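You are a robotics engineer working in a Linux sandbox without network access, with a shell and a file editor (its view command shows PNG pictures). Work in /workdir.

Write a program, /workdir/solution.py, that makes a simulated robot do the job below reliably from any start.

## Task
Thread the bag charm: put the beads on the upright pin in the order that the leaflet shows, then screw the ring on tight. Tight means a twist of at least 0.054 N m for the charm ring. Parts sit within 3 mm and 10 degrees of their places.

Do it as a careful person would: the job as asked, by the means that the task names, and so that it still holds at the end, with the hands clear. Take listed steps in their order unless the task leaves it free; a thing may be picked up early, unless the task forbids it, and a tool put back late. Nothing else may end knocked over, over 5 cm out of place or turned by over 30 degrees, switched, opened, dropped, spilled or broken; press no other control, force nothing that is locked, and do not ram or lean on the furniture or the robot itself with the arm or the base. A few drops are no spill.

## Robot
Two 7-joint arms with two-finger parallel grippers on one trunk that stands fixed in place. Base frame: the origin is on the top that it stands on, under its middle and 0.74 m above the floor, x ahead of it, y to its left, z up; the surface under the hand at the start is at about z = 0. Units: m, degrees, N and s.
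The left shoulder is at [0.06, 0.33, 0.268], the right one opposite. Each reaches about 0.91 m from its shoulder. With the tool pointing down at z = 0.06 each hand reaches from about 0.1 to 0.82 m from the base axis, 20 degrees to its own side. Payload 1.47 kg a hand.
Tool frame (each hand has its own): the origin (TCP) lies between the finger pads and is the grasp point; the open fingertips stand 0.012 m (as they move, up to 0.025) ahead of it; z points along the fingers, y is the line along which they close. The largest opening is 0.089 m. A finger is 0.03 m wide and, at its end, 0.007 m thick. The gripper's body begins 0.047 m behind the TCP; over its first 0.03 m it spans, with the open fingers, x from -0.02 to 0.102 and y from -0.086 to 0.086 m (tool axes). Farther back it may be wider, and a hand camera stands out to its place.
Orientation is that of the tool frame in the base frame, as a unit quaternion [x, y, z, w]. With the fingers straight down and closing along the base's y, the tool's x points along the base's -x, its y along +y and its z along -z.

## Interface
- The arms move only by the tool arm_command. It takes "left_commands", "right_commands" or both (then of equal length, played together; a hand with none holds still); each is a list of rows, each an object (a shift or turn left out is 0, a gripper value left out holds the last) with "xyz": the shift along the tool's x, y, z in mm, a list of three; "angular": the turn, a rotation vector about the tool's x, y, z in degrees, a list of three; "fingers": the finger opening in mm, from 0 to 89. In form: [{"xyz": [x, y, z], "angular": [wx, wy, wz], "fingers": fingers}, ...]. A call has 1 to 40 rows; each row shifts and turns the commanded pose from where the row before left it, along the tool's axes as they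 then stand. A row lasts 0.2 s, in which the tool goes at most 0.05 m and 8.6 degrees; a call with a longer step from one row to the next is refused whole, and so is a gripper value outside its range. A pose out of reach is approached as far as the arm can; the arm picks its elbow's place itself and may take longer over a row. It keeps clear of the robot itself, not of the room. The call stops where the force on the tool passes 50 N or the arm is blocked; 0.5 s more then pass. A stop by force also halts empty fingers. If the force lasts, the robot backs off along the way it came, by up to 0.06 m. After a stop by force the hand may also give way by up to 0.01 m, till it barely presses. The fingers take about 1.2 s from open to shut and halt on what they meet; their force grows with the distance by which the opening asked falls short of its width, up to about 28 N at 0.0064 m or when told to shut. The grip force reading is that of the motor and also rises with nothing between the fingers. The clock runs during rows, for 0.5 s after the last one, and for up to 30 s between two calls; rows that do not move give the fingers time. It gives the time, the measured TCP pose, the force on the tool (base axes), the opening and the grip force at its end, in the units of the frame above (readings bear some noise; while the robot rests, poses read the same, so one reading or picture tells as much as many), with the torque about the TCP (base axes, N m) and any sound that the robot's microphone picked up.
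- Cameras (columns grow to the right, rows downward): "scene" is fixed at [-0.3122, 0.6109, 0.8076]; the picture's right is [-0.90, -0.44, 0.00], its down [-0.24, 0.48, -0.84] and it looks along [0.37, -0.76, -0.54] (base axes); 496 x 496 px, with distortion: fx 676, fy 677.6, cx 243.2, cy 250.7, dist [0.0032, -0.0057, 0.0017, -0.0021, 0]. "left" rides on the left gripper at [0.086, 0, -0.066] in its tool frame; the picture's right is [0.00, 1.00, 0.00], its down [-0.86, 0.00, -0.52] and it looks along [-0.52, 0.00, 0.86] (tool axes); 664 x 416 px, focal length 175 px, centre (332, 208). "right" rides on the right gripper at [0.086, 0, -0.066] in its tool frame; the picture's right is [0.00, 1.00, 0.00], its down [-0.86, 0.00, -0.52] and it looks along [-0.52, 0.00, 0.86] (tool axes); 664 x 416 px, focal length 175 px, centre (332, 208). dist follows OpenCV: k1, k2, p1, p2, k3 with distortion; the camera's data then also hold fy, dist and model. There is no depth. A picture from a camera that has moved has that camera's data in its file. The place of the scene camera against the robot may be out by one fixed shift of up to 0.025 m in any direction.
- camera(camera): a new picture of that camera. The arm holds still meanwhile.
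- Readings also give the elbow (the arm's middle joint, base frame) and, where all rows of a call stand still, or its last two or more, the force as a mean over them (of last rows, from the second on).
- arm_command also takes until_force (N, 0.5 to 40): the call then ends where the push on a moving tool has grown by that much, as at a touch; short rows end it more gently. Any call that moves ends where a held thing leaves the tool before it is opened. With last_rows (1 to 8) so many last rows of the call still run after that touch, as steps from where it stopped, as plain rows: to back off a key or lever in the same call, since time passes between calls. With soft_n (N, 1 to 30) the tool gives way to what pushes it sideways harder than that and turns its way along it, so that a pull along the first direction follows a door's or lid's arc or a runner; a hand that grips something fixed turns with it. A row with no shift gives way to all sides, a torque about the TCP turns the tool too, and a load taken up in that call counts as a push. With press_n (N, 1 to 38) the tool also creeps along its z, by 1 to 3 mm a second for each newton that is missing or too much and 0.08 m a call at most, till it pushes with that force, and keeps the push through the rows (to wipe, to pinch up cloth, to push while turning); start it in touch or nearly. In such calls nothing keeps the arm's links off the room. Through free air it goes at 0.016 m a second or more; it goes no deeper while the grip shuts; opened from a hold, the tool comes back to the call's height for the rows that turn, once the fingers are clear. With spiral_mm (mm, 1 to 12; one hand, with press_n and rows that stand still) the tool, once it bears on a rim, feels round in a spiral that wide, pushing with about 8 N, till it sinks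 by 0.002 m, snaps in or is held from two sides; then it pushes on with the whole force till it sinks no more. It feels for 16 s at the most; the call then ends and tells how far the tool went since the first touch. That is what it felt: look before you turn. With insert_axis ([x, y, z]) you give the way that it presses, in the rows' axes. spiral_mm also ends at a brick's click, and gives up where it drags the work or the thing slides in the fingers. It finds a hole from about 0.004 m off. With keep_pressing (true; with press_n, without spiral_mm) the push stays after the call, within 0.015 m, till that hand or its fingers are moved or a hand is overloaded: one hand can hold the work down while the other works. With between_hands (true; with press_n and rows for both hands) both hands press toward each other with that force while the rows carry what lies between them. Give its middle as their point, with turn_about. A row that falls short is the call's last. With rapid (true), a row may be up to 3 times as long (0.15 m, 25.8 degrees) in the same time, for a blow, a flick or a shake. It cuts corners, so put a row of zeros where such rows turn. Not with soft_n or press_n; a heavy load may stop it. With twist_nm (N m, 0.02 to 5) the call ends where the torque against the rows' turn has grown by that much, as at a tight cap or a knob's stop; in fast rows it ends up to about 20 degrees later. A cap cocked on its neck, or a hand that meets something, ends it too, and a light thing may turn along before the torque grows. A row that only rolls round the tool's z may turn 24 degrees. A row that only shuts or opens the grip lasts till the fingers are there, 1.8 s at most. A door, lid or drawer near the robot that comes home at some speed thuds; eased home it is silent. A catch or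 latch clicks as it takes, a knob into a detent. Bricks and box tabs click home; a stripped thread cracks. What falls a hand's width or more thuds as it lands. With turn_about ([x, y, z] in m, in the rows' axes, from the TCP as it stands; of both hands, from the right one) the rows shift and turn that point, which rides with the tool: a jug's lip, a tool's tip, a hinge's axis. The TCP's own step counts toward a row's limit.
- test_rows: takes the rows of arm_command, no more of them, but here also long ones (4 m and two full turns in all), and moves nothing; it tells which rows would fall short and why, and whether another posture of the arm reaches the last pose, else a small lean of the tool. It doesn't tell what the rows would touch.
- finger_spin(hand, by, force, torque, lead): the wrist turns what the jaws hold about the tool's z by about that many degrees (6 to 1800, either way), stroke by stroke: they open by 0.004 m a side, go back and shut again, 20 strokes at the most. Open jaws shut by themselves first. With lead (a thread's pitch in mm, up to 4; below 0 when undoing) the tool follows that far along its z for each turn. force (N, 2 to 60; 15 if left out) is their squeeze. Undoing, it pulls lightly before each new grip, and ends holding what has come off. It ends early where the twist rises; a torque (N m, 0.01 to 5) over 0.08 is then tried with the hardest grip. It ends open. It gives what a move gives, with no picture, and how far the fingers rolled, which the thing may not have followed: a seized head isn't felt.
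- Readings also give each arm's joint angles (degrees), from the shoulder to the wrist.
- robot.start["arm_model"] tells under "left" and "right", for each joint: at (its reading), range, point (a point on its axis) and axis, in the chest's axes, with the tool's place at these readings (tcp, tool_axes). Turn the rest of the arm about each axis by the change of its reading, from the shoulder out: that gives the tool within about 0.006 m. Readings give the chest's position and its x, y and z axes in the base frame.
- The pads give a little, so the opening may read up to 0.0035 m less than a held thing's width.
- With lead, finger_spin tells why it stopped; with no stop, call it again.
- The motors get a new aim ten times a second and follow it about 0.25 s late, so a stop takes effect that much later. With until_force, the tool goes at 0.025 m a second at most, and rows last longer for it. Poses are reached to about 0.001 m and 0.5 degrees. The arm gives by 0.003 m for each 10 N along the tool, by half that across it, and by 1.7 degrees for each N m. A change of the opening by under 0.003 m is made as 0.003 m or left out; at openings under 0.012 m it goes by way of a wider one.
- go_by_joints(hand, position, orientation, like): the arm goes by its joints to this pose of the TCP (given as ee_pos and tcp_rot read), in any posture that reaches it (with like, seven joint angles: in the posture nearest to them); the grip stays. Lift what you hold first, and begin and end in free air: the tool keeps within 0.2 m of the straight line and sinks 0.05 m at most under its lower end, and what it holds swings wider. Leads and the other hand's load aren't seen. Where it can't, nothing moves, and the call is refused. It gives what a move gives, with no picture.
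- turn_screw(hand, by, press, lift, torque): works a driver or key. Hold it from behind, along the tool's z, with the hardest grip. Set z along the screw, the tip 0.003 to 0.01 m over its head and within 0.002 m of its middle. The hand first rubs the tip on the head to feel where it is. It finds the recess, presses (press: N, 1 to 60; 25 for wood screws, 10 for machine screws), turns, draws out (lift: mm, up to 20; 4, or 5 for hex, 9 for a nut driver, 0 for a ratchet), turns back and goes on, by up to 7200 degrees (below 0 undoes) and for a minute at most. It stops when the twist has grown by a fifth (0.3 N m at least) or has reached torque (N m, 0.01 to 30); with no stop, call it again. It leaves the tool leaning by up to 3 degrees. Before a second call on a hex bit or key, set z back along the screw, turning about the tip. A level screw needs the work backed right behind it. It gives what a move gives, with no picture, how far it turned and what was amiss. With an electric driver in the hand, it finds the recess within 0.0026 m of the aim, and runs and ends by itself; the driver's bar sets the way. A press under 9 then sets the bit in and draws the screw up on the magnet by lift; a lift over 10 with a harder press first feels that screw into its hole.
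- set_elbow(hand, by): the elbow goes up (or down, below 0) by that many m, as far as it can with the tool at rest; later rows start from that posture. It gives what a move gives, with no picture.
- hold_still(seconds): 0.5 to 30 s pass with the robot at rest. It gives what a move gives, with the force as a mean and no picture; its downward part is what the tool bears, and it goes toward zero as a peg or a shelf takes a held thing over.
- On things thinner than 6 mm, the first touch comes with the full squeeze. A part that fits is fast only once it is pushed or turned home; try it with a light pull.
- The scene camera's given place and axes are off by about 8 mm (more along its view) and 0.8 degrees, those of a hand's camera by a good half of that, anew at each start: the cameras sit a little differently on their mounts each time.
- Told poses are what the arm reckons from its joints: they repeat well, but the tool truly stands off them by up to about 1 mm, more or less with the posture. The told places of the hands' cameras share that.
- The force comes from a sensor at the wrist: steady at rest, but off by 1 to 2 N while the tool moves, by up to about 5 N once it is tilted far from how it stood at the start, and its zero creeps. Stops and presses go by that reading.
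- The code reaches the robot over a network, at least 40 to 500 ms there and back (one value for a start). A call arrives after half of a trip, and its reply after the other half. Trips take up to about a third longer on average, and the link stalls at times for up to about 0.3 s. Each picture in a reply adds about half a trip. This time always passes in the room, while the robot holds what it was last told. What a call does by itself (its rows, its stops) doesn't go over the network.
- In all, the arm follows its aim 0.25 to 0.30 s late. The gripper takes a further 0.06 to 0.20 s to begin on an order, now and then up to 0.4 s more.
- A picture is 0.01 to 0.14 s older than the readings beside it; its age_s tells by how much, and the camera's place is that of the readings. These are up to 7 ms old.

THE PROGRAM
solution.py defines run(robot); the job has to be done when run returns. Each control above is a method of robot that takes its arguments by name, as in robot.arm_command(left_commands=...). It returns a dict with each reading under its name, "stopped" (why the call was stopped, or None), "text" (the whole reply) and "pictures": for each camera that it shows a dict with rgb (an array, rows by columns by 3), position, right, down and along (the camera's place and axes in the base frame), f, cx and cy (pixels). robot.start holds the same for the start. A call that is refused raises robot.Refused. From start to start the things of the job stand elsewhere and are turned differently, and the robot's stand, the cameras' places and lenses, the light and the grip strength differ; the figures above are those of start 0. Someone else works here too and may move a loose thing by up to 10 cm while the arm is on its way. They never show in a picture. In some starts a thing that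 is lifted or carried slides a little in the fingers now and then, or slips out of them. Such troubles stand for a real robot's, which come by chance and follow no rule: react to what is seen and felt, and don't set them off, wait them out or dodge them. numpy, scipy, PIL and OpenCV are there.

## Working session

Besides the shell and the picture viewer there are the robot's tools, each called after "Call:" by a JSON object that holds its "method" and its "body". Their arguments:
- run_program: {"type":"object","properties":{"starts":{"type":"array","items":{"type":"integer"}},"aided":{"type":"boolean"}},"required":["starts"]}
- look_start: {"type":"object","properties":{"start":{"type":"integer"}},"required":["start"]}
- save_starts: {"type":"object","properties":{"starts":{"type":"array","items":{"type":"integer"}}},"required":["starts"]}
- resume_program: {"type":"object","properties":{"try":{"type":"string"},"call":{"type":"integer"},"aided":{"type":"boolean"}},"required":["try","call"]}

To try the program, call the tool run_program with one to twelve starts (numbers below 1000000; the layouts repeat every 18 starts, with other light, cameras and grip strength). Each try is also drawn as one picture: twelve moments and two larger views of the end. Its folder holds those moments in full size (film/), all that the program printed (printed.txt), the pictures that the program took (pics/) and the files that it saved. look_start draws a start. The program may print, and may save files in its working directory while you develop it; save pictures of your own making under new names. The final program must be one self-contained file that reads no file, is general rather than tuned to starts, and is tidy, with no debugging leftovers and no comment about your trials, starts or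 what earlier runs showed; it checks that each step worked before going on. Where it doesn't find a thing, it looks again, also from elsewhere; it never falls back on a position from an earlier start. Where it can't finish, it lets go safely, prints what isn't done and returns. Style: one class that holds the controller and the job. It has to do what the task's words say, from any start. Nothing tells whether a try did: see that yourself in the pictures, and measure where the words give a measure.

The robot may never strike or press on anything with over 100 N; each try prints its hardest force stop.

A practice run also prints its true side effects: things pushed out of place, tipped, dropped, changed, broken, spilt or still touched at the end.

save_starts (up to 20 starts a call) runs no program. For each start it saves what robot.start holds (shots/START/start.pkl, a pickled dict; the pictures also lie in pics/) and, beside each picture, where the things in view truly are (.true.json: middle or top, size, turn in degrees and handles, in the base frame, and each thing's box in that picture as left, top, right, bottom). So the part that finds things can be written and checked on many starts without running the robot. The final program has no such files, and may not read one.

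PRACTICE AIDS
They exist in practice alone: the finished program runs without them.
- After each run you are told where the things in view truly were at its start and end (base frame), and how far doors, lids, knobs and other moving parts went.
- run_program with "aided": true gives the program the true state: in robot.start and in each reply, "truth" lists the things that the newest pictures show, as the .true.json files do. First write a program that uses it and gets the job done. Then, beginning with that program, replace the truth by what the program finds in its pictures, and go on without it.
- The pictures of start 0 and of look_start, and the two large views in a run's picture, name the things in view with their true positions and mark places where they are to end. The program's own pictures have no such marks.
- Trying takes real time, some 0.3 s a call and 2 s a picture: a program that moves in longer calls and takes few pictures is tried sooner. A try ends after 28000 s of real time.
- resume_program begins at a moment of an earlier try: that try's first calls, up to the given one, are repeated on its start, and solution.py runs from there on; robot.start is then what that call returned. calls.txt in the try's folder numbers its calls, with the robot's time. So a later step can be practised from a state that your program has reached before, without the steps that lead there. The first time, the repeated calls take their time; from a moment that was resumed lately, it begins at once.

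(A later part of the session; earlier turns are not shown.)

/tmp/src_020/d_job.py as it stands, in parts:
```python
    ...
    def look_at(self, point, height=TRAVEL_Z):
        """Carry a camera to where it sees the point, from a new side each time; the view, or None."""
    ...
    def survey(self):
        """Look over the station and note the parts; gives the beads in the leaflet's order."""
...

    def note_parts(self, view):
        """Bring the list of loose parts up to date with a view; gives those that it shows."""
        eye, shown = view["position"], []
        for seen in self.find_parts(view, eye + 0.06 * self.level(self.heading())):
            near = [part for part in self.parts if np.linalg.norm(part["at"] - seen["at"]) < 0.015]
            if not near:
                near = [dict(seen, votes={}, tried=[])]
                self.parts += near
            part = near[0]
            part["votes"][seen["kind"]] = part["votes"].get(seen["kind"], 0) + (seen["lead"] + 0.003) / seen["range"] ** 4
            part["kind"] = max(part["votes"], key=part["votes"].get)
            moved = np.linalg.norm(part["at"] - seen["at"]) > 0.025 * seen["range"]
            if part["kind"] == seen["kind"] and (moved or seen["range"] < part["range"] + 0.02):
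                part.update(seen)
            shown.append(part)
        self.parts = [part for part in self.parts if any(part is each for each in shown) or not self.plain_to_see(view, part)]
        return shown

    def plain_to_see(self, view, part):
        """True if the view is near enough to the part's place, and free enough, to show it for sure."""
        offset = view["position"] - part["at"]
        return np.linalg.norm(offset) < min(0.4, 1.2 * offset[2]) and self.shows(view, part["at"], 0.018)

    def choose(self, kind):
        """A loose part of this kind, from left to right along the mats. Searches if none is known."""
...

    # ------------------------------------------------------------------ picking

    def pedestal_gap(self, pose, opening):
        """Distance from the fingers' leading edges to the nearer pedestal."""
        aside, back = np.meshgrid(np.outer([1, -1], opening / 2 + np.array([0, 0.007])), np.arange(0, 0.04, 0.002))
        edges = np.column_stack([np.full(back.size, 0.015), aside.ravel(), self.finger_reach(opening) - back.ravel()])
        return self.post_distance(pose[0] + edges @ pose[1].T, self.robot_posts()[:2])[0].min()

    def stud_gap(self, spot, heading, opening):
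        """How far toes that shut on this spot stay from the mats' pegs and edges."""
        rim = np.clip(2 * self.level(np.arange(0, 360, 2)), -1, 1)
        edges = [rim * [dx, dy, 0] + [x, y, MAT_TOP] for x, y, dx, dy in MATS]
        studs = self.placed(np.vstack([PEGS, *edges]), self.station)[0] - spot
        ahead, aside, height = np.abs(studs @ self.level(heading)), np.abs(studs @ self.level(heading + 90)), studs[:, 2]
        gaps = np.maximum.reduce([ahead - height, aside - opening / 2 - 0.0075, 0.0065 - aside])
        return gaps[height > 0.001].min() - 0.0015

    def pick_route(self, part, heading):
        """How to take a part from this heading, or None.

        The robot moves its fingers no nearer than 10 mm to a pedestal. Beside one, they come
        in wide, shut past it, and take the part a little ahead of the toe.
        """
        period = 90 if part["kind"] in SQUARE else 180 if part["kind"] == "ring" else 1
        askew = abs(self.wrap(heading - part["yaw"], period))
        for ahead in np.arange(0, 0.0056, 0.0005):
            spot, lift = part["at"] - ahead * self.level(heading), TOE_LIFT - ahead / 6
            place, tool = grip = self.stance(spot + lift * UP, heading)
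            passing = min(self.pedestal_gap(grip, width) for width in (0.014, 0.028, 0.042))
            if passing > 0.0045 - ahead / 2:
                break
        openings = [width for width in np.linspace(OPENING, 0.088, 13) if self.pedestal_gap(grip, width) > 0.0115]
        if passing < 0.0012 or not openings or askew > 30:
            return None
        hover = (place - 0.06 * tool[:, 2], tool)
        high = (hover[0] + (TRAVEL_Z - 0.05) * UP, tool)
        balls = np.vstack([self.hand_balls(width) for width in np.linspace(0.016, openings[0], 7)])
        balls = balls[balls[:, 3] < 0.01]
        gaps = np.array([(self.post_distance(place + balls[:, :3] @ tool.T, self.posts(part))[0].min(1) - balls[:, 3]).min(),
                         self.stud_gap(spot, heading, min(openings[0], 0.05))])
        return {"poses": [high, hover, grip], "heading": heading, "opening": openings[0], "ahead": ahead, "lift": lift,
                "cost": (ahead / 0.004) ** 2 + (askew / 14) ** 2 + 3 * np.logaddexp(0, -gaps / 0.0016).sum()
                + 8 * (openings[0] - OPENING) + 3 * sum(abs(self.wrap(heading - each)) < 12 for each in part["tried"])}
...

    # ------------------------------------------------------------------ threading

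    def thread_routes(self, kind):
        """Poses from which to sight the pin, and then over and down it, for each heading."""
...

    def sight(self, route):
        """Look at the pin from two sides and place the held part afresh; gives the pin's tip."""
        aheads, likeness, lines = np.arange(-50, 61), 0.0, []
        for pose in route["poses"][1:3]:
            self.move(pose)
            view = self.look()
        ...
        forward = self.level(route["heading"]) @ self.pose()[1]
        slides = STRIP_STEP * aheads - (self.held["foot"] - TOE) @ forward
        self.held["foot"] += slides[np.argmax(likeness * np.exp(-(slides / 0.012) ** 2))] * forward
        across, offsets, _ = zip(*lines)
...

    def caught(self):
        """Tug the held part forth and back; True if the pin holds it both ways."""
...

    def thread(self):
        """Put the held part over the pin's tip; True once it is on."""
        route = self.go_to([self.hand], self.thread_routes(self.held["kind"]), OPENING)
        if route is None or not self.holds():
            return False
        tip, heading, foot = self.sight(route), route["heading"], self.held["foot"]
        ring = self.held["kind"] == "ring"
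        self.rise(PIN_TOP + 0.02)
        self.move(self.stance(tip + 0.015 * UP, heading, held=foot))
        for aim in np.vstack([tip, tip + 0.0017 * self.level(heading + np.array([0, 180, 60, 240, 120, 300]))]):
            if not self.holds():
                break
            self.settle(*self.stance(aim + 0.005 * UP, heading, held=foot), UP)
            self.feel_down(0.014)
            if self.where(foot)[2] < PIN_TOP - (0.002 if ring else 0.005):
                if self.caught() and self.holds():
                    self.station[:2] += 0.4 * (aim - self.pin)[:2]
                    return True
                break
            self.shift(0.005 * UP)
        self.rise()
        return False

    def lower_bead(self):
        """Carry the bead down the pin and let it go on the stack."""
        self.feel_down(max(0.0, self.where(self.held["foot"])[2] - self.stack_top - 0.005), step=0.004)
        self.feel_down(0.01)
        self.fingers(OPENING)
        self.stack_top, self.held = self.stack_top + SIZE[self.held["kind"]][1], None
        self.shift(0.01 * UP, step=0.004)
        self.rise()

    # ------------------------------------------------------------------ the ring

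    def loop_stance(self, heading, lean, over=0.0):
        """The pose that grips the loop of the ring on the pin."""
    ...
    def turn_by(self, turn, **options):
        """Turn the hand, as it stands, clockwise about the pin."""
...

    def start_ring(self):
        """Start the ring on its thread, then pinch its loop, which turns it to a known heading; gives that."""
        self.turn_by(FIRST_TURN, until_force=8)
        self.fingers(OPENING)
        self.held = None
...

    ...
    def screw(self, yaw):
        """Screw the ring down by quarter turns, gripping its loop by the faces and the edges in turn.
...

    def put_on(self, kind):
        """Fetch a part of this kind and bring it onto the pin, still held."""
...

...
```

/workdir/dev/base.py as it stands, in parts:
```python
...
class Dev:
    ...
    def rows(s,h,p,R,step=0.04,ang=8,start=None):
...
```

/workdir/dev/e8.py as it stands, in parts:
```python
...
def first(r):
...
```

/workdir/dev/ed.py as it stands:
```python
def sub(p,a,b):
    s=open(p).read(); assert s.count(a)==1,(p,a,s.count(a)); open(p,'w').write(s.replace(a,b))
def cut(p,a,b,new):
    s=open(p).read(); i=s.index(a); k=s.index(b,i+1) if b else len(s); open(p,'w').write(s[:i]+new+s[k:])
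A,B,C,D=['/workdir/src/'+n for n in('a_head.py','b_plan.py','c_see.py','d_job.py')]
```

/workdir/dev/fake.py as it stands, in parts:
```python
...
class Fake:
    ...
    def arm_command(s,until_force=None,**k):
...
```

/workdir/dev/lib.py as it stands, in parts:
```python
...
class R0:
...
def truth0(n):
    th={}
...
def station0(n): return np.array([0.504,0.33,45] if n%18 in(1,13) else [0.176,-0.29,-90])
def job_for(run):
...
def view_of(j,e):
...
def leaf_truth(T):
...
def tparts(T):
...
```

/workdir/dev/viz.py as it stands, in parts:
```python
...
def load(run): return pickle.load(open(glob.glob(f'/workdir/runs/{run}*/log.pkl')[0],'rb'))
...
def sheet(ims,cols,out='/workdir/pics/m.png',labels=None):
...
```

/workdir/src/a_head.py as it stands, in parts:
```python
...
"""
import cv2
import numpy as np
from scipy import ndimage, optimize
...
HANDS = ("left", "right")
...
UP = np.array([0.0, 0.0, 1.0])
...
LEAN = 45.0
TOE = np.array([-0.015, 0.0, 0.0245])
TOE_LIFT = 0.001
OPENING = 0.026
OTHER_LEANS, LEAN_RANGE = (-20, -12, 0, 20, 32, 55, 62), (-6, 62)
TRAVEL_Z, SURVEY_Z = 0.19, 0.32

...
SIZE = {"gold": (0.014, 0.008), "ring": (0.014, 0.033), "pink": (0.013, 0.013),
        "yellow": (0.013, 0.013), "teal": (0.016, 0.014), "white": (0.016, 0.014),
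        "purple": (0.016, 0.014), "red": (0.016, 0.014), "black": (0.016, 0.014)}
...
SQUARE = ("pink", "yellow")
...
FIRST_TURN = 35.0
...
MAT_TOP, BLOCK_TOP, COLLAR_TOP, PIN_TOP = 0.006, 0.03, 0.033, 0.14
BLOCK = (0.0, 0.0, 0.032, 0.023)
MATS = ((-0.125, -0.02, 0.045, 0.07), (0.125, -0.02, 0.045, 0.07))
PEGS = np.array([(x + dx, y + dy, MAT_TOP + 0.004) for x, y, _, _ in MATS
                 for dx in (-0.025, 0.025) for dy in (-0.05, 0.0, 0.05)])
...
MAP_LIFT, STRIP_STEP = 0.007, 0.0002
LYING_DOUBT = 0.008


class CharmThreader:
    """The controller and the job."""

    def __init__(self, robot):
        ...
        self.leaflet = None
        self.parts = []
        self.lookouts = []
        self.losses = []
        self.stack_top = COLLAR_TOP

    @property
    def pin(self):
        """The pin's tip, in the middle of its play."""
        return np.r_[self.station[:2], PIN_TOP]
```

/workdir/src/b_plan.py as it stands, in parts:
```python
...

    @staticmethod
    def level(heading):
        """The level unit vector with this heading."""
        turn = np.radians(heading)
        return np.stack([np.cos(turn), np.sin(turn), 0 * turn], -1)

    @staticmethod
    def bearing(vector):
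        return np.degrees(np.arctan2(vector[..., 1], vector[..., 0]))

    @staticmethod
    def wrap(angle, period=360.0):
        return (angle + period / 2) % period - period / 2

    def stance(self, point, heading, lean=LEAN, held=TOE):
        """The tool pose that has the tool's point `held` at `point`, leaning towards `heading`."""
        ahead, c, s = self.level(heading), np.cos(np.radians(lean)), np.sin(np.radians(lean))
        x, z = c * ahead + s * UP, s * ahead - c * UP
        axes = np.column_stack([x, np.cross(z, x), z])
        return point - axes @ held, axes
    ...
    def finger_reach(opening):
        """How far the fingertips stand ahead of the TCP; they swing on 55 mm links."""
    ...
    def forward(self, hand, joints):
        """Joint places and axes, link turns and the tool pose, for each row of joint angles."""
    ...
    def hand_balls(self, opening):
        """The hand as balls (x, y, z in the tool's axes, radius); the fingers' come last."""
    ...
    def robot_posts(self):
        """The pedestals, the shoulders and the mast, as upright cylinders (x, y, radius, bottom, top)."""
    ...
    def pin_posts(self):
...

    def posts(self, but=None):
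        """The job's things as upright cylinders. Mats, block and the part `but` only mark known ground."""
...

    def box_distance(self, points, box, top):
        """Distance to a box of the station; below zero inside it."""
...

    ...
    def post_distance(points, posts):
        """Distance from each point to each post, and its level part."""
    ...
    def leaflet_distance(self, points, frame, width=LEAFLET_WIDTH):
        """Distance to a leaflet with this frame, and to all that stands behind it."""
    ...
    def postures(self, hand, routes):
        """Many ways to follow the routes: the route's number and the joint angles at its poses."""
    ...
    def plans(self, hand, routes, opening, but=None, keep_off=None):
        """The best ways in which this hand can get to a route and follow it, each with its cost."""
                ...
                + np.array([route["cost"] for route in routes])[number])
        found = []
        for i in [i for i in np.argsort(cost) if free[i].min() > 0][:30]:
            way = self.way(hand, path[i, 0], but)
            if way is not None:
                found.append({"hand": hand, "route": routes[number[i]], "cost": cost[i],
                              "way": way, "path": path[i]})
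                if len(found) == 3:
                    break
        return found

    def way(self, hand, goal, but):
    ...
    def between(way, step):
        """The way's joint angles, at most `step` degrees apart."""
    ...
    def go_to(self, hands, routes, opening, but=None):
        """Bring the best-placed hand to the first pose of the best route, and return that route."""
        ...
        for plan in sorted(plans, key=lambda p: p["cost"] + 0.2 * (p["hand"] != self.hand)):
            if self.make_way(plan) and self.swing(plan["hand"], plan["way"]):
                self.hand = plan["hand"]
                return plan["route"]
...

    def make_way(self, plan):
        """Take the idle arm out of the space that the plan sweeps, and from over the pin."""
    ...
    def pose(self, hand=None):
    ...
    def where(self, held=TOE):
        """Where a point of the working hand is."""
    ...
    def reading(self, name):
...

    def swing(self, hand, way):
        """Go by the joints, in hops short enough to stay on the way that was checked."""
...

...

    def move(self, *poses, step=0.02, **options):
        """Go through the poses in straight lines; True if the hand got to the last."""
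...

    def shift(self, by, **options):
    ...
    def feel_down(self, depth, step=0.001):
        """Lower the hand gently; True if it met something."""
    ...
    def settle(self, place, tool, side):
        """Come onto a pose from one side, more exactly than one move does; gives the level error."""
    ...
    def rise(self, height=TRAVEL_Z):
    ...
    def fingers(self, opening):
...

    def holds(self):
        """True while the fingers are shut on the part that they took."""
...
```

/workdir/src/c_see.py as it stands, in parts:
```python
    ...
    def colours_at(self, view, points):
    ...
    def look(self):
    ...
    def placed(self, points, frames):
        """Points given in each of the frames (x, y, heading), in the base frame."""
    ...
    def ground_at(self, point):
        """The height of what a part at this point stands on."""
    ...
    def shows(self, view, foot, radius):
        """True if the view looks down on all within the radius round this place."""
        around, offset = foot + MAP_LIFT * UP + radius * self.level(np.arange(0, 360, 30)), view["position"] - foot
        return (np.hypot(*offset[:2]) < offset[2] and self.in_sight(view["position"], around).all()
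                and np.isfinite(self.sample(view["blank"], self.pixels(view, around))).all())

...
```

```bash
cd /workdir && cat > /tmp/e1.py <<'EOF'
exec(open('dev/ed.py').read())
sub(A,"OTHER_LEANS, LEAN_RANGE = (-20, -12, 0, 20, 32, 55, 62), (-6, 62)\n",
      "OPENINGS = (OPENING, 0.021, *np.linspace(0.031, 0.088, 12))\nLEANS = np.array([-20, -12, -6, 0, 10, 20, 32, LEAN, 55, 62])\n")
sub(A,"LYING_DOUBT = 0.008\n","LYING_DOUBT = 0.008\n\n# What it adds to a route's cost if a part has to be set down elsewhere first.\nDETOUR = 6.0\n")
cut(D,"    def pedestal_gap(","    # ------------------------------------------------------------------ threading",'''    def pedestal_gap(self, pose, opening):
        """Distance from the fingers' edges to the nearer pedestal."""
        edges = np.meshgrid([-0.015, 0.015], np.outer([1, -1], opening / 2 + np.array([0, 0.007])),
                            self.finger_reach(opening) - np.arange(0, 0.04, 0.002))
        points = pose[0] + np.reshape(edges, (3, -1)).T @ pose[1].T
        return self.post_distance(points, self.robot_posts()[:2])[0].min()

    def stud_gap(self, pose, opening, ground):
        """How far fingers that shut in this pose stay from the mats' pegs and edges."""
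        rim = np.clip(2 * self.level(np.arange(0, 360, 2)), -1, 1)
        edges = [rim * [dx, dy, 0] + [x, y, MAT_TOP] for x, y, dx, dy in MATS if ground < MAT_TOP / 2]
        x, y, z = ((self.placed(np.vstack([PEGS, *edges]), self.station)[0] - pose[0]) @ pose[1]).T
        gaps = [abs(x) - 0.015, z - TOE[2], abs(y) - min(opening, 0.05) / 2 - 0.0075, 0.0065 - abs(y)]
        return np.max(gaps, 0).min() - 0.0015

    def ground_route(self, part, grip):
        """The way down to a pose that has the fingers round a part on the ground, or None.

        The robot moves its fingers no nearer than 10 mm to a pedestal. Beside one, they come
        in wide and shut past it.
        """
        (place, tool), others = grip, [other for other in self.parts if other is not part]
        opening = next((width for width in OPENINGS if self.pedestal_gap(grip, width) > 0.0115), None)
        passing = opening and min(self.pedestal_gap(grip, width) for width in np.linspace(0.014, opening, 5))
        if not opening or passing < 0.0012:
            return None
        balls = np.vstack([self.hand_balls(width) for width in np.arange(opening, 0.012, -0.008)])
        centres, radii = place + balls[:, :3] @ tool.T, balls[:, 3]
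        fixed = [self.stud_gap(grip, opening, part["at"][2]), passing - 0.002,
                 (self.box_distance(centres, BLOCK, BLOCK_TOP) - radii).min(),
                 (self.post_distance(centres, self.pin_posts())[0].min(1) - radii).min()]
        loose = [(self.post_distance(centres, self.part_posts(other))[0].min(1) - radii).min() for other in others]
        costs = 3 * np.logaddexp(0, -np.array(loose + fixed) / 0.0016)
        blocking = [i for i, gap in enumerate(loose) if gap < 0 and others[i]["kind"] in self.needed]
        costs[blocking] = DETOUR + costs[blocking] / 10
        hover = place - 0.06 * tool[:, 2]
        return {"poses": [(hover + (TRAVEL_Z - 0.05) * UP, tool), (hover, tool), grip], "opening": opening,
                "in_the_way": [others[i] for i in blocking],
                "cost": costs.sum() + max(8 * (opening - OPENING), 200 * (OPENING - opening))}

    def setting_costs(self, kind, middle, axis):
        """For each of the leans, how badly a part with this middle and axis in the hand is set down upright."""
        up = np.column_stack([np.sin(np.radians(LEANS)), 0 * LEANS, -np.cos(np.radians(LEANS))])
        tilt = np.degrees(np.arccos(np.clip(up @ axis if kind == "ring" else abs(up @ axis), -1, 1)))
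        fall = np.maximum(up @ (middle - TOE), up @ (middle - TOE * [-1, 1, 1])) - self.middle_height(kind)
        return (tilt / 15) ** 2 + (np.maximum(fall, 0) / 0.003) ** 2

    def pick_route(self, part, heading, lean):
        """The best way to take a part at this heading and lean, more or less far ahead of the toe; or None."""
        kind, tilt, routes = part["kind"], part["tilt"], []
        period = 180 if kind == "ring" else 90 if kind in SQUARE or kind == "gold" and tilt else 1
        askew = abs(self.wrap(heading - part["yaw"], period))
        axis = np.sin(np.radians(tilt)) * self.level(part["yaw"]) + np.cos(np.radians(tilt)) * UP
        side, slope = np.copysign(1, lean), np.tan(np.radians(max(abs(lean), 1)))
        aheads = np.linspace(0.0045 * (1 - slope) / (1 + slope), min(0.0055 / slope, 0.024), 6)
        for ahead in aheads if askew <= 30 else ():
            toe = part["at"] - side * ahead * self.level(heading) + (TOE_LIFT - ahead * slope / 6) * UP
            place, tool = self.stance(toe, heading, lean, TOE * [side, 1, 1])
            route = self.ground_route(part, (place, tool))
            if route:
                route.update(heading=heading, lean=lean, ready=lean == LEAN and not tilt, axis=axis @ tool,
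                             middle=(part["at"] + self.middle_height(kind, tilt) * UP - place) @ tool)
                route["cost"] += (ahead * slope / 0.004) ** 2 + (askew / 14) ** 2
                route["cost"] += 3 * sum(abs(self.wrap(heading - each)) < 12 for each in part["tried"])
                if not route["ready"]:
                    route["cost"] += DETOUR + 3 * np.sqrt(self.setting_costs(kind, route["middle"], route["axis"]).min())
                routes.append(route)
        return min(routes, key=lambda route: route["cost"], default=None)

    def go_over(self, part):
        """Bring a hand over the part; gives the route down to it. Only a hard case is tried at every lean."""
        for leans, step, limit in (([LEAN], 5, DETOUR), (LEANS, 10, np.inf)):
            routes = [self.pick_route(part, part["yaw"] + turn, lean) for lean in leans for turn in range(0, 360, step)]
            routes = [route for route in routes if route and route["cost"] < limit]
            route = self.go_to(self.threaders, routes, OPENING, part)
            if route:
                return route
        return None

    def reach_down(self, route):
        """Bring the fingers down a route till they touch the ground; True unless they met something sooner."""
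        _, hover, (place, tool) = route["poses"]
        self.move(hover, (place - 0.03 * tool[:, 2], tool))
        self.move((place, tool), step=0.003, until_force=4)
        if np.linalg.norm(self.pose()[0] - place) > 0.004:
            return False
        self.feel_down(0.014)
        return True

    def stand_by(self, part, route):
        """From touching the ground, bring the fingers to the route's grip; True if they got there."""
        place, tool = route["poses"][2]
        corners = np.array([(x, 0, self.finger_reach(self.reading("grip_width"))) for x in (-0.015, 0.015)])
        raised = min(self.where(corner)[2] for corner in corners) - part["at"][2]
        goal = place + (raised if abs(raised) < 0.002 else 0.0) * UP
        goal[2] = max(goal[2], self.pose()[0][2] + 0.0005)
        return self.settle(goal, tool, -tool[:, 2]) < 0.0015

    def back_out(self):
        """Take the hand up from the ground, and first out from under the pedestal if it is there."""
        place, tool = self.pose()
        if self.pedestal_gap((place + 0.03 * UP, tool), 0.013) < 0.013:
            nearest = min(self.robot_posts()[:2, :2], key=lambda post: np.linalg.norm(post - place[:2]))
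            self.shift(0.003 * UP + 0.016 * self.level(self.bearing(place[:2] - nearest)), step=0.005)
        else:
            self.shift(0.03 * UP, step=0.005)
        self.shift(-0.04 * tool[:, 2], step=0.008)
        self.rise()

    def pick(self, part, clear_first=True):
        """Take the part and lift it; True if it is in the hand."""
        planned = self.go_over(part)
        if planned is None:
            part["tried"].append(np.nan)
            self.note_parts(self.look_at(part["at"], 0.1) or self.look())
            return False
        if planned["in_the_way"] and clear_first:
            if self.pick(planned["in_the_way"][0], clear_first=False):
                self.put_down()
            return False
        kind, expected = part["kind"], part["at"]
        self.fingers(planned["opening"])
        self.move(planned["poses"][1])
        there = any(part is each for each in self.note_parts(self.look())) and part["kind"] == kind
        route = self.pick_route(part, planned["heading"], planned["lean"])
        part["doubts"] = part.get("doubts", 0) + 1
        if not (there and np.linalg.norm(part["at"] - expected) < 0.01
                and route and route["cost"] < planned["cost"] + part["doubts"] ** 2):
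            self.rise()
            return False
        part["tried"].append(route["heading"])
        self.fingers(route["opening"])
        if self.reach_down(route) and self.stand_by(part, route):
            self.fingers(0)
            self.held = dict(route, kind=kind, width=SIZE[kind][int(abs(route["axis"][1]) > 0.8 and kind == "gold")],
                             foot=route["middle"] - self.middle_height(kind) * route["axis"])
            if not self.holds():
                self.held = None
                self.fingers(route["opening"])
        self.back_out()
        if self.holds():
            self.parts = [other for other in self.parts if other is not part]
        return self.holds()

    def free_spots(self):
        """The roomiest places on the mats, one on each half of either mat."""
        pegs = self.placed(PEGS, self.station)[0]
        posts = np.vstack([np.column_stack([pegs[:, :2], np.zeros((len(pegs), 3))]), self.robot_posts() + [0, 0, 0.035, 0, 0]]
                          + [self.part_posts(part) + [0, 0, 0.004, 0, 0] for part in self.parts])
        for x, y, dx, dy in MATS:
            for half in (1, -1):
                grid = np.mgrid[x - dx + 0.015:x + dx - 0.015:13j, y:y + half * (dy - 0.015):12j, MAT_TOP:MAT_TOP:1j]
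                spots = self.placed(grid.reshape(3, -1).T, self.station)[0]
                yield spots[self.post_distance(spots, posts)[1].min(1).argmax()]

    def put_down(self):
        """Set the held part down on a mat, as upright as can be, where there is room to take it again."""
        kind, middle, routes = self.held["kind"], self.held["middle"], []
        costs = self.setting_costs(kind, middle, self.held["axis"])
        for spot in self.free_spots():
            part = self.new_part({"kind": kind, "tilt": 0, "yaw": 0, "at": spot, "range": 1.0})
            for i, heading in itertools.product(np.argsort(costs)[:3], range(0, 360, 20)):
                route = self.ground_route(part, self.stance(spot + 0.009 * UP, heading, LEANS[i], middle))
                if route and not route["in_the_way"]:
                    routes.append(dict(route, cost=route["cost"] + costs[i], part=dict(part, yaw=heading)))
        route = self.go_to([self.hand], routes, OPENING)
        if route and self.holds():
            self.reach_down(route)
            self.parts.append(route["part"])
        elif self.holds():
            self.feel_down(self.where()[2], step=0.003)
        self.held = None
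        self.fingers(OPENING)
        self.back_out()

''')
sub(A,"import cv2\n","import itertools\n\nimport cv2\n")
sub(A,"        self.parts = []\n","        self.needed = []\n        self.parts = []\n")
cut(B,"    def posts(self","    def box_distance",'''    @staticmethod
    def middle_height(kind, tilt=0):
        """How high over the ground a part has its middle; for the ring, that of its nut."""
        return SIZE[kind][0] / 2 if tilt else 0.005 if kind == "ring" else SIZE[kind][1] / 2

    def part_posts(self, part):
        (x, y, z), (width, height) = part["at"], SIZE[part["kind"]]
        if part["kind"] != "ring":
            return np.array([(x, y, 0.0085, -1, z + (width if part["tilt"] else height))])
        loop = part["at"] + 0.0165 * self.level(part["yaw"]) * (part["tilt"] > 0)
        return np.array([(x, y, 0.0085, -1, z + width), (*loop[:2], 0.012, -1, z + (width if part["tilt"] else height))])

    def posts(self, but=None):
        """The job's things as upright cylinders. Mats, block and the part `but` only mark known ground."""
        ground = [(x, y, 0.06, -1, -1) for x, y, _ in self.placed(np.array(MATS + (BLOCK,))[:, :3], self.station)[0]]
        parts = [self.part_posts(part) - [0, 0, 0, 0, part is but] for part in self.parts]
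        return np.vstack([self.pin_posts(), ground, *parts])

''')
sub(D,'''                near = [dict(seen, votes={}, tried=[])]''','''                near = [self.new_part(seen)]''')
sub(D,'''    def note_parts(self, view):''','''    @staticmethod
    def new_part(seen):
        return dict(seen, votes={}, tried=[], doubts=0)

    def note_parts(self, view):''')
sub(D,'''part["doubts"] = part.get("doubts", 0) + 1''','''part["doubts"] += 1''')
EOF
python /tmp/e1.py && cat > dev/routes.py <<'EOF'
exec(open('/workdir/dev/lib.py').read())
ORDER=['gold','teal','white','pink','purple','white','red','gold','ring']
def job0(n):
    j=CharmThreader(R0(n)); T=truth0(n); j.station=station0(n).astype(float); j.leaflet=leaf_truth(T); j.needed=ORDER
    j.parts=[j.new_part(dict(kind=t['kind'],yaw=t['yaw'],tilt=0,at=np.r_[t['at'][:2],j.ground_at(t['at'])])) for t in tparts(T)]
    return j
if __name__=='__main__':
  for n in range(18):
    j=job0(n); print(n,j.leaflet,len(j.parts),' '.join('%s(%d,%d)'%(p['kind'][:2],*(p['at'][:2]*1000)) for p in j.parts))
EOF
python dev/routes.py; cat dev/fake.py | head -60
```

```text
0 None 9 go(217,-149) te(117,-395) wh(161,-132) pi(216,-449) pu(96,-154) wh(153,-410) re(192,-203) go(119,-446) ri(202,-399)
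1 [ 0.397  0.416 40.   ] 11 go(447,186) te(633,342) wh(398,214) pi(587,468) pu(486,218) wh(603,394) re(398,274) go(650,382) ri(560,412) bl(448,245) ye(624,422)
2 [  0.309  -0.284 -77.   ] 9 go(196,-136) te(121,-396) wh(115,-149) pi(186,-448) pu(115,-197) wh(159,-402) re(187,-191) go(99,-435) ri(199,-382)
3 None 9 go(214,-131) te(96,-410) wh(144,-142) pi(217,-426) pu(119,-199) wh(146,-390) re(202,-166) go(126,-424) ri(194,-381)
4 [  0.254  -0.214 -89.   ] 9 go(203,-149) te(96,-419) wh(135,-132) pi(186,-454) pu(93,-183) wh(145,-405) re(201,-198) go(113,-453) ri(210,-405)
5 [  0.269  -0.27  -87.   ] 9 go(197,-134) te(96,-406) wh(144,-152) pi(192,-447) pu(96,-183) wh(164,-396) re(200,-169) go(107,-448) ri(203,-407)
6 [   0.288   -0.207 -106.   ] 9 go(190,-141) te(120,-415) wh(130,-128) pi(191,-430) pu(111,-170) wh(156,-390) re(206,-190) go(126,-452) ri(197,-393)
7 [  0.253  -0.205 -86.   ] 9 go(191,-138) te(124,-398) wh(116,-154) pi(215,-440) pu(116,-193) wh(161,-380) re(191,-189) go(112,-434) ri(199,-381)
8 [  0.347  -0.264 -93.   ] 9 go(217,-146) te(109,-402) wh(122,-137) pi(217,-453) pu(113,-185) wh(153,-408) re(186,-159) go(117,-438) ri(202,-404)
9 [  0.252  -0.265 -87.   ] 9 go(215,-152) te(116,-406) wh(129,-157) pi(214,-445) pu(108,-200) wh(150,-397) re(216,-199) go(94,-437) ri(198,-387)
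10 [   0.299   -0.16  -103.   ] 9 go(188,-145) te(117,-405) wh(146,-134) pi(202,-423) pu(114,-180) wh(168,-388) re(216,-190) go(124,-440) ri(216,-382)
11 [   0.289   -0.21  -106.   ] 9 go(198,-157) te(113,-396) wh(140,-140) pi(206,-440) pu(104,-202) wh(153,-378) re(188,-193) go(114,-431) ri(206,-399)
12 [  0.356  -0.278 -83.   ] 9 go(198,-157) te(112,-401) wh(139,-149) pi(187,-439) pu(97,-199) wh(148,-387) re(205,-190) go(126,-441) ri(197,-393)
13 [ 0.352  0.437 38.   ] 11 go(382,221) te(620,342) wh(424,220) pi(578,461) pu(465,205) wh(584,376) re(396,266) go(651,377) ri(567,421) bl(448,245) ye(624,422)
14 [  0.295  -0.239 -81.   ] 8 go(200,-156) te(114,-395) wh(130,-154) pi(205,-450) pu(97,-188) wh(157,-390) re(201,-197) ri(190,-384)
15 None 9 go(188,-147) te(117,-399) wh(116,-154) pi(216,-438) pu(102,-197) wh(152,-379) re(202,-182) go(121,-431) ri(190,-383)
16 [  0.357  -0.249 -84.   ] 6 go(191,-136) te(109,-398) pi(210,-427) wh(141,-401) go(108,-454) ri(191,-382)
17 None 9 go(198,-139) te(112,-414) wh(134,-132) pi(192,-440) pu(92,-187) wh(145,-384) re(197,-194) go(109,-452) ri(187,-395)
import sys,pickle,json,numpy as np,os
sys.path.insert(0,'/workdir')
import solution as S
from scipy.spatial.transform import Rotation as Rot
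class Fake:
    class Refused(Exception): pass
    def __init__(s,n):
        s.start=pickle.load(open(f'/workdir/shots/{n}/start.pkl','rb')); th={}
        for c in ['scene','left','right']:
            for t in json.load(open(f'/workdir/shots/{n}/pics/000_{c}.true.json'))['things']:
                if 'centre' in t: th[(t['name'],tuple(t['centre']))]=t
        s.start['truth']=list(th.values()); s.st=dict(s.start,text=''); s.k=S.CharmThreader(s)
    def setq(s,h,q):
        f=s.k.forward(h,q[None]); s.st[h+'_joint angles']=q.tolist(); s.st[h+'_ee_pos']=f['tcp'][0].round(4).tolist(); s.st[h+'_tcp_rot']=Rot.from_matrix(f['tool'][0]).as_quat()
    def go_by_joints(s,hand,position,orientation,like): s.setq(hand,np.array(like)); s.st['stopped']=None; return dict(s.st)
    def camera(s,camera): return dict(pictures=s.start['pictures'],truth=[t for t in s.start['truth'] if s.st[camera+'_grip_width']>0.02])
    def finger_spin(s,**k): return dict(s.st)
    def arm_command(s,until_force=None,**k):
        h='left' if 'left_commands' in k else 'right'; p=np.array(s.st[h+'_ee_pos']); R=Rot.from_quat(s.st[h+'_tcp_rot']).as_matrix(); q=np.array([s.st[h+'_joint angles']]); s.st['stopped']=None
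        for r in k[h+'_commands']:
            p=p+R@np.array(r.get('xyz',[0,0,0]))/1000; R=R@Rot.from_rotvec(r.get('angular',[0,0,0]),degrees=True).as_matrix()
            if 'fingers' in r: s.st[h+'_grip_width']=max(0.0135,r['fingers']/1000)
            q,_=s.k.inverse(h,q,p[None],R[None],4)
            if until_force and (p+R@S.TOE)[2]<0.0062: s.st['stopped']='force'; break
        s.setq(h,q[0]); return dict(s.st)
os.chdir('/tmp')
for n in sys.argv[1:]:
    S.run(Fake(int(n))); os.system('grep -v "^  " /tmp/trace.txt | grep -v "held off" | sed "s/np.float64//g; s/np.int64//g"')
```

```bash
cd /workdir && cat > dev/routes.py <<'EOF'
exec(open('/workdir/dev/lib.py').read())
from multiprocessing import Pool
ORDER=['gold','teal','white','pink','purple','white','red','gold','ring']
class Kin(R0):
    class Refused(Exception): pass
    def go_by_joints(s,hand,position,orientation,like):
        return {'stopped':None,hand+'_joint angles':like,hand+'_ee_pos':position,hand+'_tcp_rot':orientation}
def job0(n):
    j=CharmThreader(Kin(n)); T=truth0(n); j.station=station0(n).astype(float); j.leaflet=leaf_truth(T); j.needed=ORDER
    if j.leaflet is None: j.leaflet=load({0:'018_start0',3:'019_start3'}[n])[-1]['leaflet'] if n in(0,3) else np.array([0.30,-0.22,-90])
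    j.parts=[j.new_part(dict(kind=t['kind'],yaw=t['yaw'],tilt=0,at=np.r_[t['at'][:2],j.ground_at(t['at'])])) for t in tparts(T)]
    if len(j.parts)<11:
        for k,p in (('black',(-0.1,-0.02)),('yellow',(0.15,-0.02))): j.parts.append(j.new_part(dict(kind=k,yaw=0,tilt=0,at=j.placed(np.array([*p,MAT_TOP]),j.station)[0])))
    for h in HANDS: j.now[h+'_grip_width']=OPENING
    j.hand='left'
    return j
def desc(j,p,r,t):
    return '%s(%d,%d) '%(p['kind'][:2],*(p['at'][:2]*1000))+('%s h%d l%d o%d c%.1f %s'%(j.hand[0],r['heading']%360,r['lean'],r['opening']*1000,r['cost'],[o['kind'] for o in r['in_the_way']] or '') if r else 'NONE')+' %.0fs'%(time.time()-t)
def one(n):
    j=job0(n); out=[]
    j.threaders=[hand for hand in HANDS if j.plans(hand,j.thread_routes("white"),OPENING)]
    for k in ORDER:
        if not any(p['kind']==k for p in j.parts): continue
        p=j.choose(k); t=time.time(); r=j.go_over(p)
        if not r or r['cost']>2: out.append(desc(j,p,r,t))
        if r and r['in_the_way']:
            q=r['in_the_way'][0]; t=time.time(); out.append('>'+desc(j,q,j.go_over(q),t))
        j.parts=[q for q in j.parts if q is not p]
        if not j.go_to([j.hand],j.thread_routes(k),OPENING): out.append('NOTHREAD')
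        j.stack_top+=SIZE[k][1]
    return '%d %s '%(n,[h[0] for h in j.threaders])+' | '.join(out)
if __name__=='__main__':
    for s in Pool(2).imap(one,[int(a) for a in sys.argv[1:]] or range(18)): print(s,flush=True)
EOF
export OMP_NUM_THREADS=1 OPENBLAS_NUM_THREADS=1; time python dev/routes.py
```

```text
0 ['l', 'r'] te(117,-395) r h122 l45 o77 c2.6  1s
1 ['l', 'r'] ri(560,412) l h243 l45 o26 c3.7  1s
2 ['l', 'r'] te(121,-396) r h121 l45 o82 c3.6  2s
3 ['l', 'r'] wh(146,-390) r h132 l45 o26 c4.6  1s
4 ['l', 'r'] 
5 ['l', 'r'] 
6 ['l', 'r'] 
7 ['l', 'r'] te(124,-398) r h125 l45 o72 c8.6 ['white'] 4s | >wh(161,-380) r h76 l45 o26 c0.6  1s | pi(215,-440) r h112 l45 o26 c2.7  1s
8 ['l', 'r'] te(109,-402) r h122 l45 o88 c2.7  1s
9 ['l', 'r'] te(116,-406) r h116 l45 o26 c2.1  2s | NOTHREAD | ri(198,-387) r h103 l45 o26 c2.5  1s
10 ['l', 'r'] 
11 ['l', 'r'] te(113,-396) r h112 l45 o88 c9.7 ['white'] 6s | >wh(153,-378) r h144 l32 o36 c6.9  7s | wh(153,-378) r h144 l32 o51 c6.5  7s
12 ['l', 'r'] te(112,-401) r h112 l45 o77 c8.5 ['white'] 5s | >wh(148,-387) r h157 l45 o82 c1.4  1s | ri(197,-393) r h89 l45 o26 c2.4  1s
13 ['l', 'r'] pi(578,461) l h335 l45 o26 c2.3  1s
14 ['l', 'r'] te(114,-395) r h121 l45 o77 c10.1 ['white'] 6s | >wh(157,-390) r h184 l32 o26 c7.1  6s | wh(157,-390) r h194 l32 o26 c6.8  6s | ri(190,-384) r h90 l45 o26 c2.1  1s
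15 ['l', 'r'] te(117,-399) r h107 l45 o88 c4.5  1s | pi(216,-438) r h70 l45 o26 c2.5  1s | wh(152,-379) r h154 l32 o72 c7.8  6s
16 ['l', 'r'] te(109,-398) r h105 l45 o88 c11.2 ['white'] 5s | >wh(141,-401) r h103 l45 o26 c1.8  1s
17 ['l', 'r'] pi(192,-440) r h26 l45 o26 c2.2  1s
real	3m16.982s
user	6m14.234s
sys	0m3.636s
```

```bash
cd /workdir && export OMP_NUM_THREADS=1 OPENBLAS_NUM_THREADS=1; python - <<'EOF'
exec(open('dev/ed.py').read())
sub(D,"max(8 * (opening - OPENING), 200","max(20 * (opening - OPENING), 200")
__name__='x'
exec(open('dev/routes.py').read())
for n in (9,):
  j=job0(n)
  for k in ORDER:
    p=j.choose(k); t=time.time(); r=j.go_over(p); print(desc(j,p,r,t))
    j.parts=[q for q in j.parts if q is not p]
    P=j.plans(j.hand,j.thread_routes(k),OPENING)
    print('   ',k,[(round(p['cost'],1),p['route']['heading'],len(p['way'])) for p in P])
    r=j.go_to([j.hand],j.thread_routes(k),OPENING)
    if not r:
        routes=j.thread_routes(k); num,path=j.postures(j.hand,routes)
        free=np.divide(*j.gaps(j.hand,path.reshape(-1,7),OPENING)).reshape(*path.shape[:2],-1)
        for i in np.argsort(-free.min((1,2)))[:8]: print(routes[num[i]]['heading'],free[i].min(),np.unravel_index(free[i].argmin(),free[i].shape))
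    j.stack_top+=SIZE[k][1]
EOF
```

```text
go(215,-152) l h289 l45 o26 c0.1  1s
    gold [(np.float64(0.6), np.float64(250.0), 2), (np.float64(0.6), np.float64(240.0), 2), (np.float64(0.6), np.float64(250.0), 2)]
te(116,-406) r h116 l45 o26 c2.1  2s
    teal [(np.float64(0.9), np.float64(120.0), 2), (np.float64(1.0), np.float64(120.0), 2), (np.float64(1.0), np.float64(130.0), 2)]
wh(129,-157) l h233 l45 o26 c0.0  2s
    white [(np.float64(0.4), np.float64(250.0), 2), (np.float64(0.4), np.float64(250.0), 2), (np.float64(0.4), np.float64(250.0), 2)]
pi(214,-445) r h87 l45 o26 c1.8  1s
    pink [(np.float64(1.1), np.float64(-90.0), 3), (np.float64(1.2), np.float64(-90.0), 3), (np.float64(1.4), np.float64(-90.0), 3)]
pu(108,-200) l h241 l45 o26 c0.8  2s
    purple [(np.float64(0.3), np.float64(250.0), 2), (np.float64(0.3), np.float64(250.0), 2), (np.float64(0.3), np.float64(250.0), 2)]
wh(150,-397) r h77 l45 o26 c0.6  2s
    white [(np.float64(0.5), np.float64(120.0), 2), (np.float64(0.5), np.float64(120.0), 2), (np.float64(0.7), np.float64(120.0), 2)]
re(216,-199) l h288 l45 o26 c0.2  2s
    red [(np.float64(0.4), np.float64(250.0), 2), (np.float64(0.4), np.float64(250.0), 2), (np.float64(0.4), np.float64(250.0), 2)]
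go(94,-437) r h141 l45 o26 c0.2  1s
    gold [(np.float64(0.6), np.float64(120.0), 2), (np.float64(0.6), np.float64(120.0), 2), (np.float64(0.6), np.float64(120.0), 2)]
ri(198,-387) r h108 l45 o26 c2.5  1s
    ring [(np.float64(0.9), np.float64(260.0), 2), (np.float64(0.9), np.float64(250.0), 2), (np.float64(1.0), np.float64(250.0), 2)]
```

```bash
cd /workdir && cat > /tmp/e2.py <<'EOF'
exec(open('dev/ed.py').read())
sub(A,"        self.losses = []\n","        self.lost_at = None\n        self.unseen = []\n")
sub(B,'''        found = []
        for i in [i for i in np.argsort(cost) if free[i].min() > 0][:30]:
            way = self.way(hand, path[i, 0], but)
            if way is not None:
                found.append({"hand": hand, "route": routes[number[i]], "cost": cost[i],
                              "way": way, "path": path[i]})
                if len(found) == 3:
                    break
        return found
''','''        found, misses = [], np.zeros(len(routes))
        for i in np.argsort(cost):
            if free[i].min() > 0 and misses[number[i]] < 4 and len(found) < 3:
                way = self.way(hand, path[i, 0], but)
                if way is None:
                    misses[number[i]] += 1
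                else:
                    found.append({"hand": hand, "route": routes[number[i]], "cost": cost[i], "way": way, "path": path[i]})
        return found
''')
sub(B,'''            if self.make_way(plan) and self.swing(plan["hand"], plan["way"]):
''','''            if self.make_way(plan) and self.swing(plan["hand"], plan["way"]):
''')
cut(B,"    def swing(self","    def move(self",'''    def take_in(self, reply):
        """Keep a move's readings; True unless something stopped it. A part that slips away interrupts the work."""
        self.now.update(reply)
        if self.held and not self.grips(self.held["width"]):
            raise InterruptedError("the part has slipped out of the fingers")
        return not reply["stopped"]

    def swing(self, hand, way):
        """Go by the joints, in hops short enough to stay on the way that was checked; True if the arm got there."""
        if np.abs(way[0] - self.now[hand + "_joint angles"]).max() > 2:
            return False
        hops = self.between(way, 70)[1:]
        state = self.forward(hand, hops)
        try:
            return all(self.take_in(self.robot.go_by_joints(
                hand=hand, position=place.tolist(), orientation=Rotation.from_matrix(tool).as_quat().tolist(),
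                like=like.tolist())) for like, place, tool in zip(hops, state["tcp"], state["tool"]))
        except self.robot.Refused:
            return False

    def command(self, rows, **options):
        """Play rows with the working hand; True unless something stopped them."""
        return all(self.take_in(self.robot.arm_command(**{self.hand + "_commands": rows[first:first + 40]}, **options))
                   for first in range(0, len(rows), 40))

''')
cut(B,"    def holds(self",None,'''    def grips(self, width):
        """True if the fingers have halted on a thing of this width."""
        return -0.003 < self.reading("grip_width") - width < 0.0012

    def release(self):
        self.held = None
        self.fingers(OPENING)
''')
cut(D,"        if self.reach_down(route) and self.stand_by(part, route):","    def free_spots",'''        if self.reach_down(route) and self.stand_by(part, route):
            self.fingers(0)
            width = SIZE[kind][int(kind == "gold" and abs(route["axis"][1]) > 0.8)]
            if self.grips(width):
                self.parts = [other for other in self.parts if other is not part]
                self.held = dict(route, kind=kind, width=width)
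            else:
                self.fingers(route["opening"])
        self.back_out()
        return self.held is not None

''')
cut(D,"        if route and self.holds():","    # ------------------------------------------------------------------ threading",'''        if route:
            self.reach_down(route)
            self.parts.append(route["part"])
        else:
            self.feel_down(self.where()[2], step=0.003)
        self.release()
        self.back_out()

''')
sub(D,'''        slides = STRIP_STEP * aheads - (self.held["foot"] - TOE) @ forward
        self.held["foot"] += slides''','''        slides = STRIP_STEP * aheads - (self.held["middle"] - TOE) @ forward
        self.held["middle"] += slides''')
sub(D,'''    def sight(self, route):''','''    @property
    def foot(self):
        """The middle of the held part's lower face, in the tool's axes."""
        return self.held["middle"] - self.middle_height(self.held["kind"]) * self.held["axis"]

    def sight(self, route):''')
cut(D,"    def thread(self):","    # ------------------------------------------------------------------ the ring",'''    def thread(self):
        """Put the held part over the pin's tip; True once it is on."""
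        route = self.go_to([self.hand], self.thread_routes(self.held["kind"]), OPENING)
        if route is None:
            return False
        tip, heading = self.sight(route), route["heading"]
        self.rise(PIN_TOP + 0.02)
        self.move(self.stance(tip + 0.015 * UP, heading, held=self.foot))
        for aim in np.vstack([tip, tip + 0.0017 * self.level(heading + np.array([0, 180, 60, 240, 120, 300]))]):
            self.settle(*self.stance(aim + 0.005 * UP, heading, held=self.foot), UP)
            self.feel_down(0.014)
            if self.where(self.foot)[2] < PIN_TOP - (0.002 if self.held["kind"] == "ring" else 0.005):
                if self.caught():
                    self.station[:2] += 0.4 * (aim - self.pin)[:2]
                    return True
                break
            self.shift(0.005 * UP)
        self.rise()
        return False

    def lower_bead(self):
        """Carry the bead down the pin, onto the stack."""
        self.feel_down(max(0.0, self.where(self.foot)[2] - self.stack_top - 0.005), step=0.004)
        self.feel_down(0.01)

    def meet_on_pin(self, kind):
        """Shut the fingers round the pin where a part of this kind comes to rest; True if it is there."""
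        if np.linalg.norm((self.where() - self.pin)[:2]) > 0.02:
            return False
        seat = PIN_TOP - 0.002 if kind == "ring" else self.stack_top + 0.002
        self.move(*[self.stance(np.r_[self.pin[:2], z], self.heading()) for z in (self.where()[2], seat)],
                  step=0.004, until_force=4)
        return self.fingers(0.008) > 0.011

''')
sub(D,'''        self.fingers(OPENING)
        self.held = None
        self.shift(0.012 * UP, step=0.003)
        width = self.fingers(0)
        self.fingers(OPENING)
        if not 0.002 < width < 0.008:
            raise RuntimeError("the ring does not stand on the pin")
        return self.heading()
''','''        self.release()
        self.shift(0.012 * UP, step=0.003)
        width = self.fingers(0)
        self.fingers(OPENING)
        return 0.002 < width < 0.008
''')
sub(D,'''"""Start the ring on its thread, then pinch its loop, which turns it to a known heading; gives that."""''','''"""Start the ring on its thread and pinch its loop, which turns that to the hand's heading; True if it stands."""''')
cut(D,"    def put_on(self",None,'''    def deliver(self, kind):
        """Try once to bring a part of this kind onto the pin; True if the fingers are shut on it there."""
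        try:
            if not self.pick(self.choose(kind)):
                return False
            if not (self.held["ready"] and (self.thread() or self.thread())):
                self.put_down()
                return False
            if kind == "ring":
                return True
            self.lower_bead()
        except InterruptedError:
            pass
        self.release()
        if self.meet_on_pin(kind):
            return True
        self.note_loss()
        return False

    def note_loss(self):
        """Take the empty hand away, and have the next search start from where it was."""
        self.lost_at, self.unseen = self.where(), []
        self.release()
        self.back_out()

    def put_on(self, kind):
        """Put a part of this kind on the pin, and leave the open hand just over it."""
        for _ in range(24):
            if not self.deliver(kind):
                continue
            if kind != "ring":
                self.release()
                self.shift(0.01 * UP, step=0.004)
                self.stack_top += SIZE[kind][1]
                return
            if self.start_ring():
                return
            self.note_loss()
        raise RuntimeError(f"the {kind} part could not be put on the pin")

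    def work(self):
        self.needed = self.survey() + ["ring"]
        self.threaders = [hand for hand in HANDS if self.plans(hand, self.thread_routes("white"), OPENING)]
        while self.needed:
            self.put_on(self.needed[0])
            self.needed.pop(0)
            self.rise()
        self.screw(self.heading())
        self.rise(PIN_TOP + 0.11)
''')
sub(D,'''        self.turn_by(FIRST_TURN, until_force=8)
        self.release()''','''        self.held = None
        self.turn_by(FIRST_TURN, until_force=8)
        self.release()''')
sub(D,"not self.plain_to_see(view, part)]","not self.plain_to_see(view, part[\"at\"])]")
cut(D,"    def plain_to_see(","    # ------------------------------------------------------------------ picking",'''    def plain_to_see(self, view, place):
        """True if the view is near enough to a place, and free enough, to show a part there for sure."""
        offset = view["position"] - place
        return np.linalg.norm(offset) < min(0.4, 1.2 * offset[2]) and self.shows(view, place, 0.018)

    def search(self):
        """Look at the place nearest to the last loss, or to the pin, that the search has not seen yet."""
        if not self.unseen:
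            steps = sorted(np.mgrid[-0.3:0.31:0.03, -0.3:0.31:0.03, :1].reshape(3, -1).T, key=np.linalg.norm)
            places = (self.pin if self.lost_at is None else self.lost_at) * [1, 1, 0] + steps[:300] + MAT_TOP * UP
            self.unseen = list(places[(self.leaflet_distance(places, self.leaflet) > 0)
                                      & (self.post_distance(places, self.robot_posts())[1].min(1) > 0)])
        place = self.unseen[0]
        self.unseen = [other for other in self.unseen if np.linalg.norm(other - place) > 0.05]
        view = self.look_at(place, 0.1) or self.look_at(place)
        if view:
            self.note_parts(view)
            self.unseen = [other for other in self.unseen if not self.plain_to_see(view, other)]

    def choose(self, kind):
        """A loose part of this kind, from left to right along the mats. Searches while too few are known."""
        for _ in range(20):
            if sum(part["kind"] == kind for part in self.parts) < self.needed.count(kind):
                self.search()
        parts = [part for part in self.parts if part["kind"] == kind]
        if not parts:
            raise RuntimeError(f"no {kind} part is to be seen")
        return min(parts, key=lambda part: len(part["tried"]) // 3 + (part["at"][2] < MAT_TOP / 2)
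                   + part["at"] @ self.level(self.station[2]))

''')
sub(C,"return (np.hypot(*offset[:2]) < offset[2] and","return (np.hypot(*offset[:2]) < offset[2] + 0.03 and")
EOF
python /tmp/e2.py && grep -n "holds()\|\"foot\"" src/*.py
```

```text
(no output)
```

```bash
cd /workdir && cat > dev/crops.py <<'EOF'
exec(open('/workdir/dev/lib.py').read())
from multiprocessing import Pool
import os
def one(run):
    f=f'/tmp/crops/{run}.pkl'
    if os.path.exists(f): return pickle.load(open(f,'rb'))
    j,L=job_for(run); j.station=station0(j.n); out=[]; j.leaflet=L[-1]['leaflet']
    for i,e in enumerate(L):
        if e['tag'].split()[0] not in('look_at','pick','data') or not e['truth']: continue
        v=view_of(j,e); j.stack_top=e.get('stack',0.13)
        for q in tparts(e['truth']):
            if not 0<q['at'][2]<0.045 or np.linalg.norm((q['at']-j.pin)[:2])<0.01: continue
            foot=np.r_[q['at'][:2],j.ground_at(q['at'])]; r=np.linalg.norm(v['position']-foot)
            if r>0.42 or not j.shows(v,foot,0.01): continue
            steps=np.arange(-60,61)/1000
            grid=foot*[1,1,0]+np.stack(np.meshgrid(steps,steps,[MAT_TOP+MAP_LIFT]),-1)[:,:,0]
            out.append(dict(q,run=run,i=i,foot=foot,eye=v['position'],range=r,rgb=j.colours_at(v,grid).astype(np.float32),tq=min(q['tilt'],180-q['tilt']) if q['kind']!='ring' else q['tilt']))
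    os.makedirs('/tmp/crops',exist_ok=True); pickle.dump(out,open(f,'wb')); return out
def crops(runs): return sum(Pool(2).map(one,runs),[])
RUNS=[os.path.basename(r) for r in sorted(glob.glob('/workdir/runs/0[1-9][0-9]_*')) if os.path.basename(r)[:3]>='018' and os.path.exists(r+'/log.pkl')]
if __name__=='__main__':
    C=crops(RUNS); print(len(C))
    rng=np.random.default_rng(0); S=[]
    for k in ('gold','white','yellow','pink','red','purple','teal'):
        c=[c for c in C if c['kind']==k and c['range']<0.25 and c['tq']<10]; S+=[c[i] for i in rng.permutation(len(c))[:14 if k in('gold','white') else 7]]
    S+=[c for c in C if c['tq']>10 and c['range']<0.27][:35]
    sheet([cv2.resize(np.nan_to_num(c['rgb'][45:76,45:76])*1.1,None,fx=3,fy=3,interpolation=cv2.INTER_CUBIC) for c in S],14,labels=['%d %.2f %d'%(c['tq'],c['range'],np.degrees(np.arccos((c['eye']-c['foot'])[2]/c['range']))) for c in S])
EOF
export OMP_NUM_THREADS=1 OPENBLAS_NUM_THREADS=1; time python dev/crops.py
```

```text
765
real	0m18.686s
user	0m28.206s
sys	0m1.829s
```

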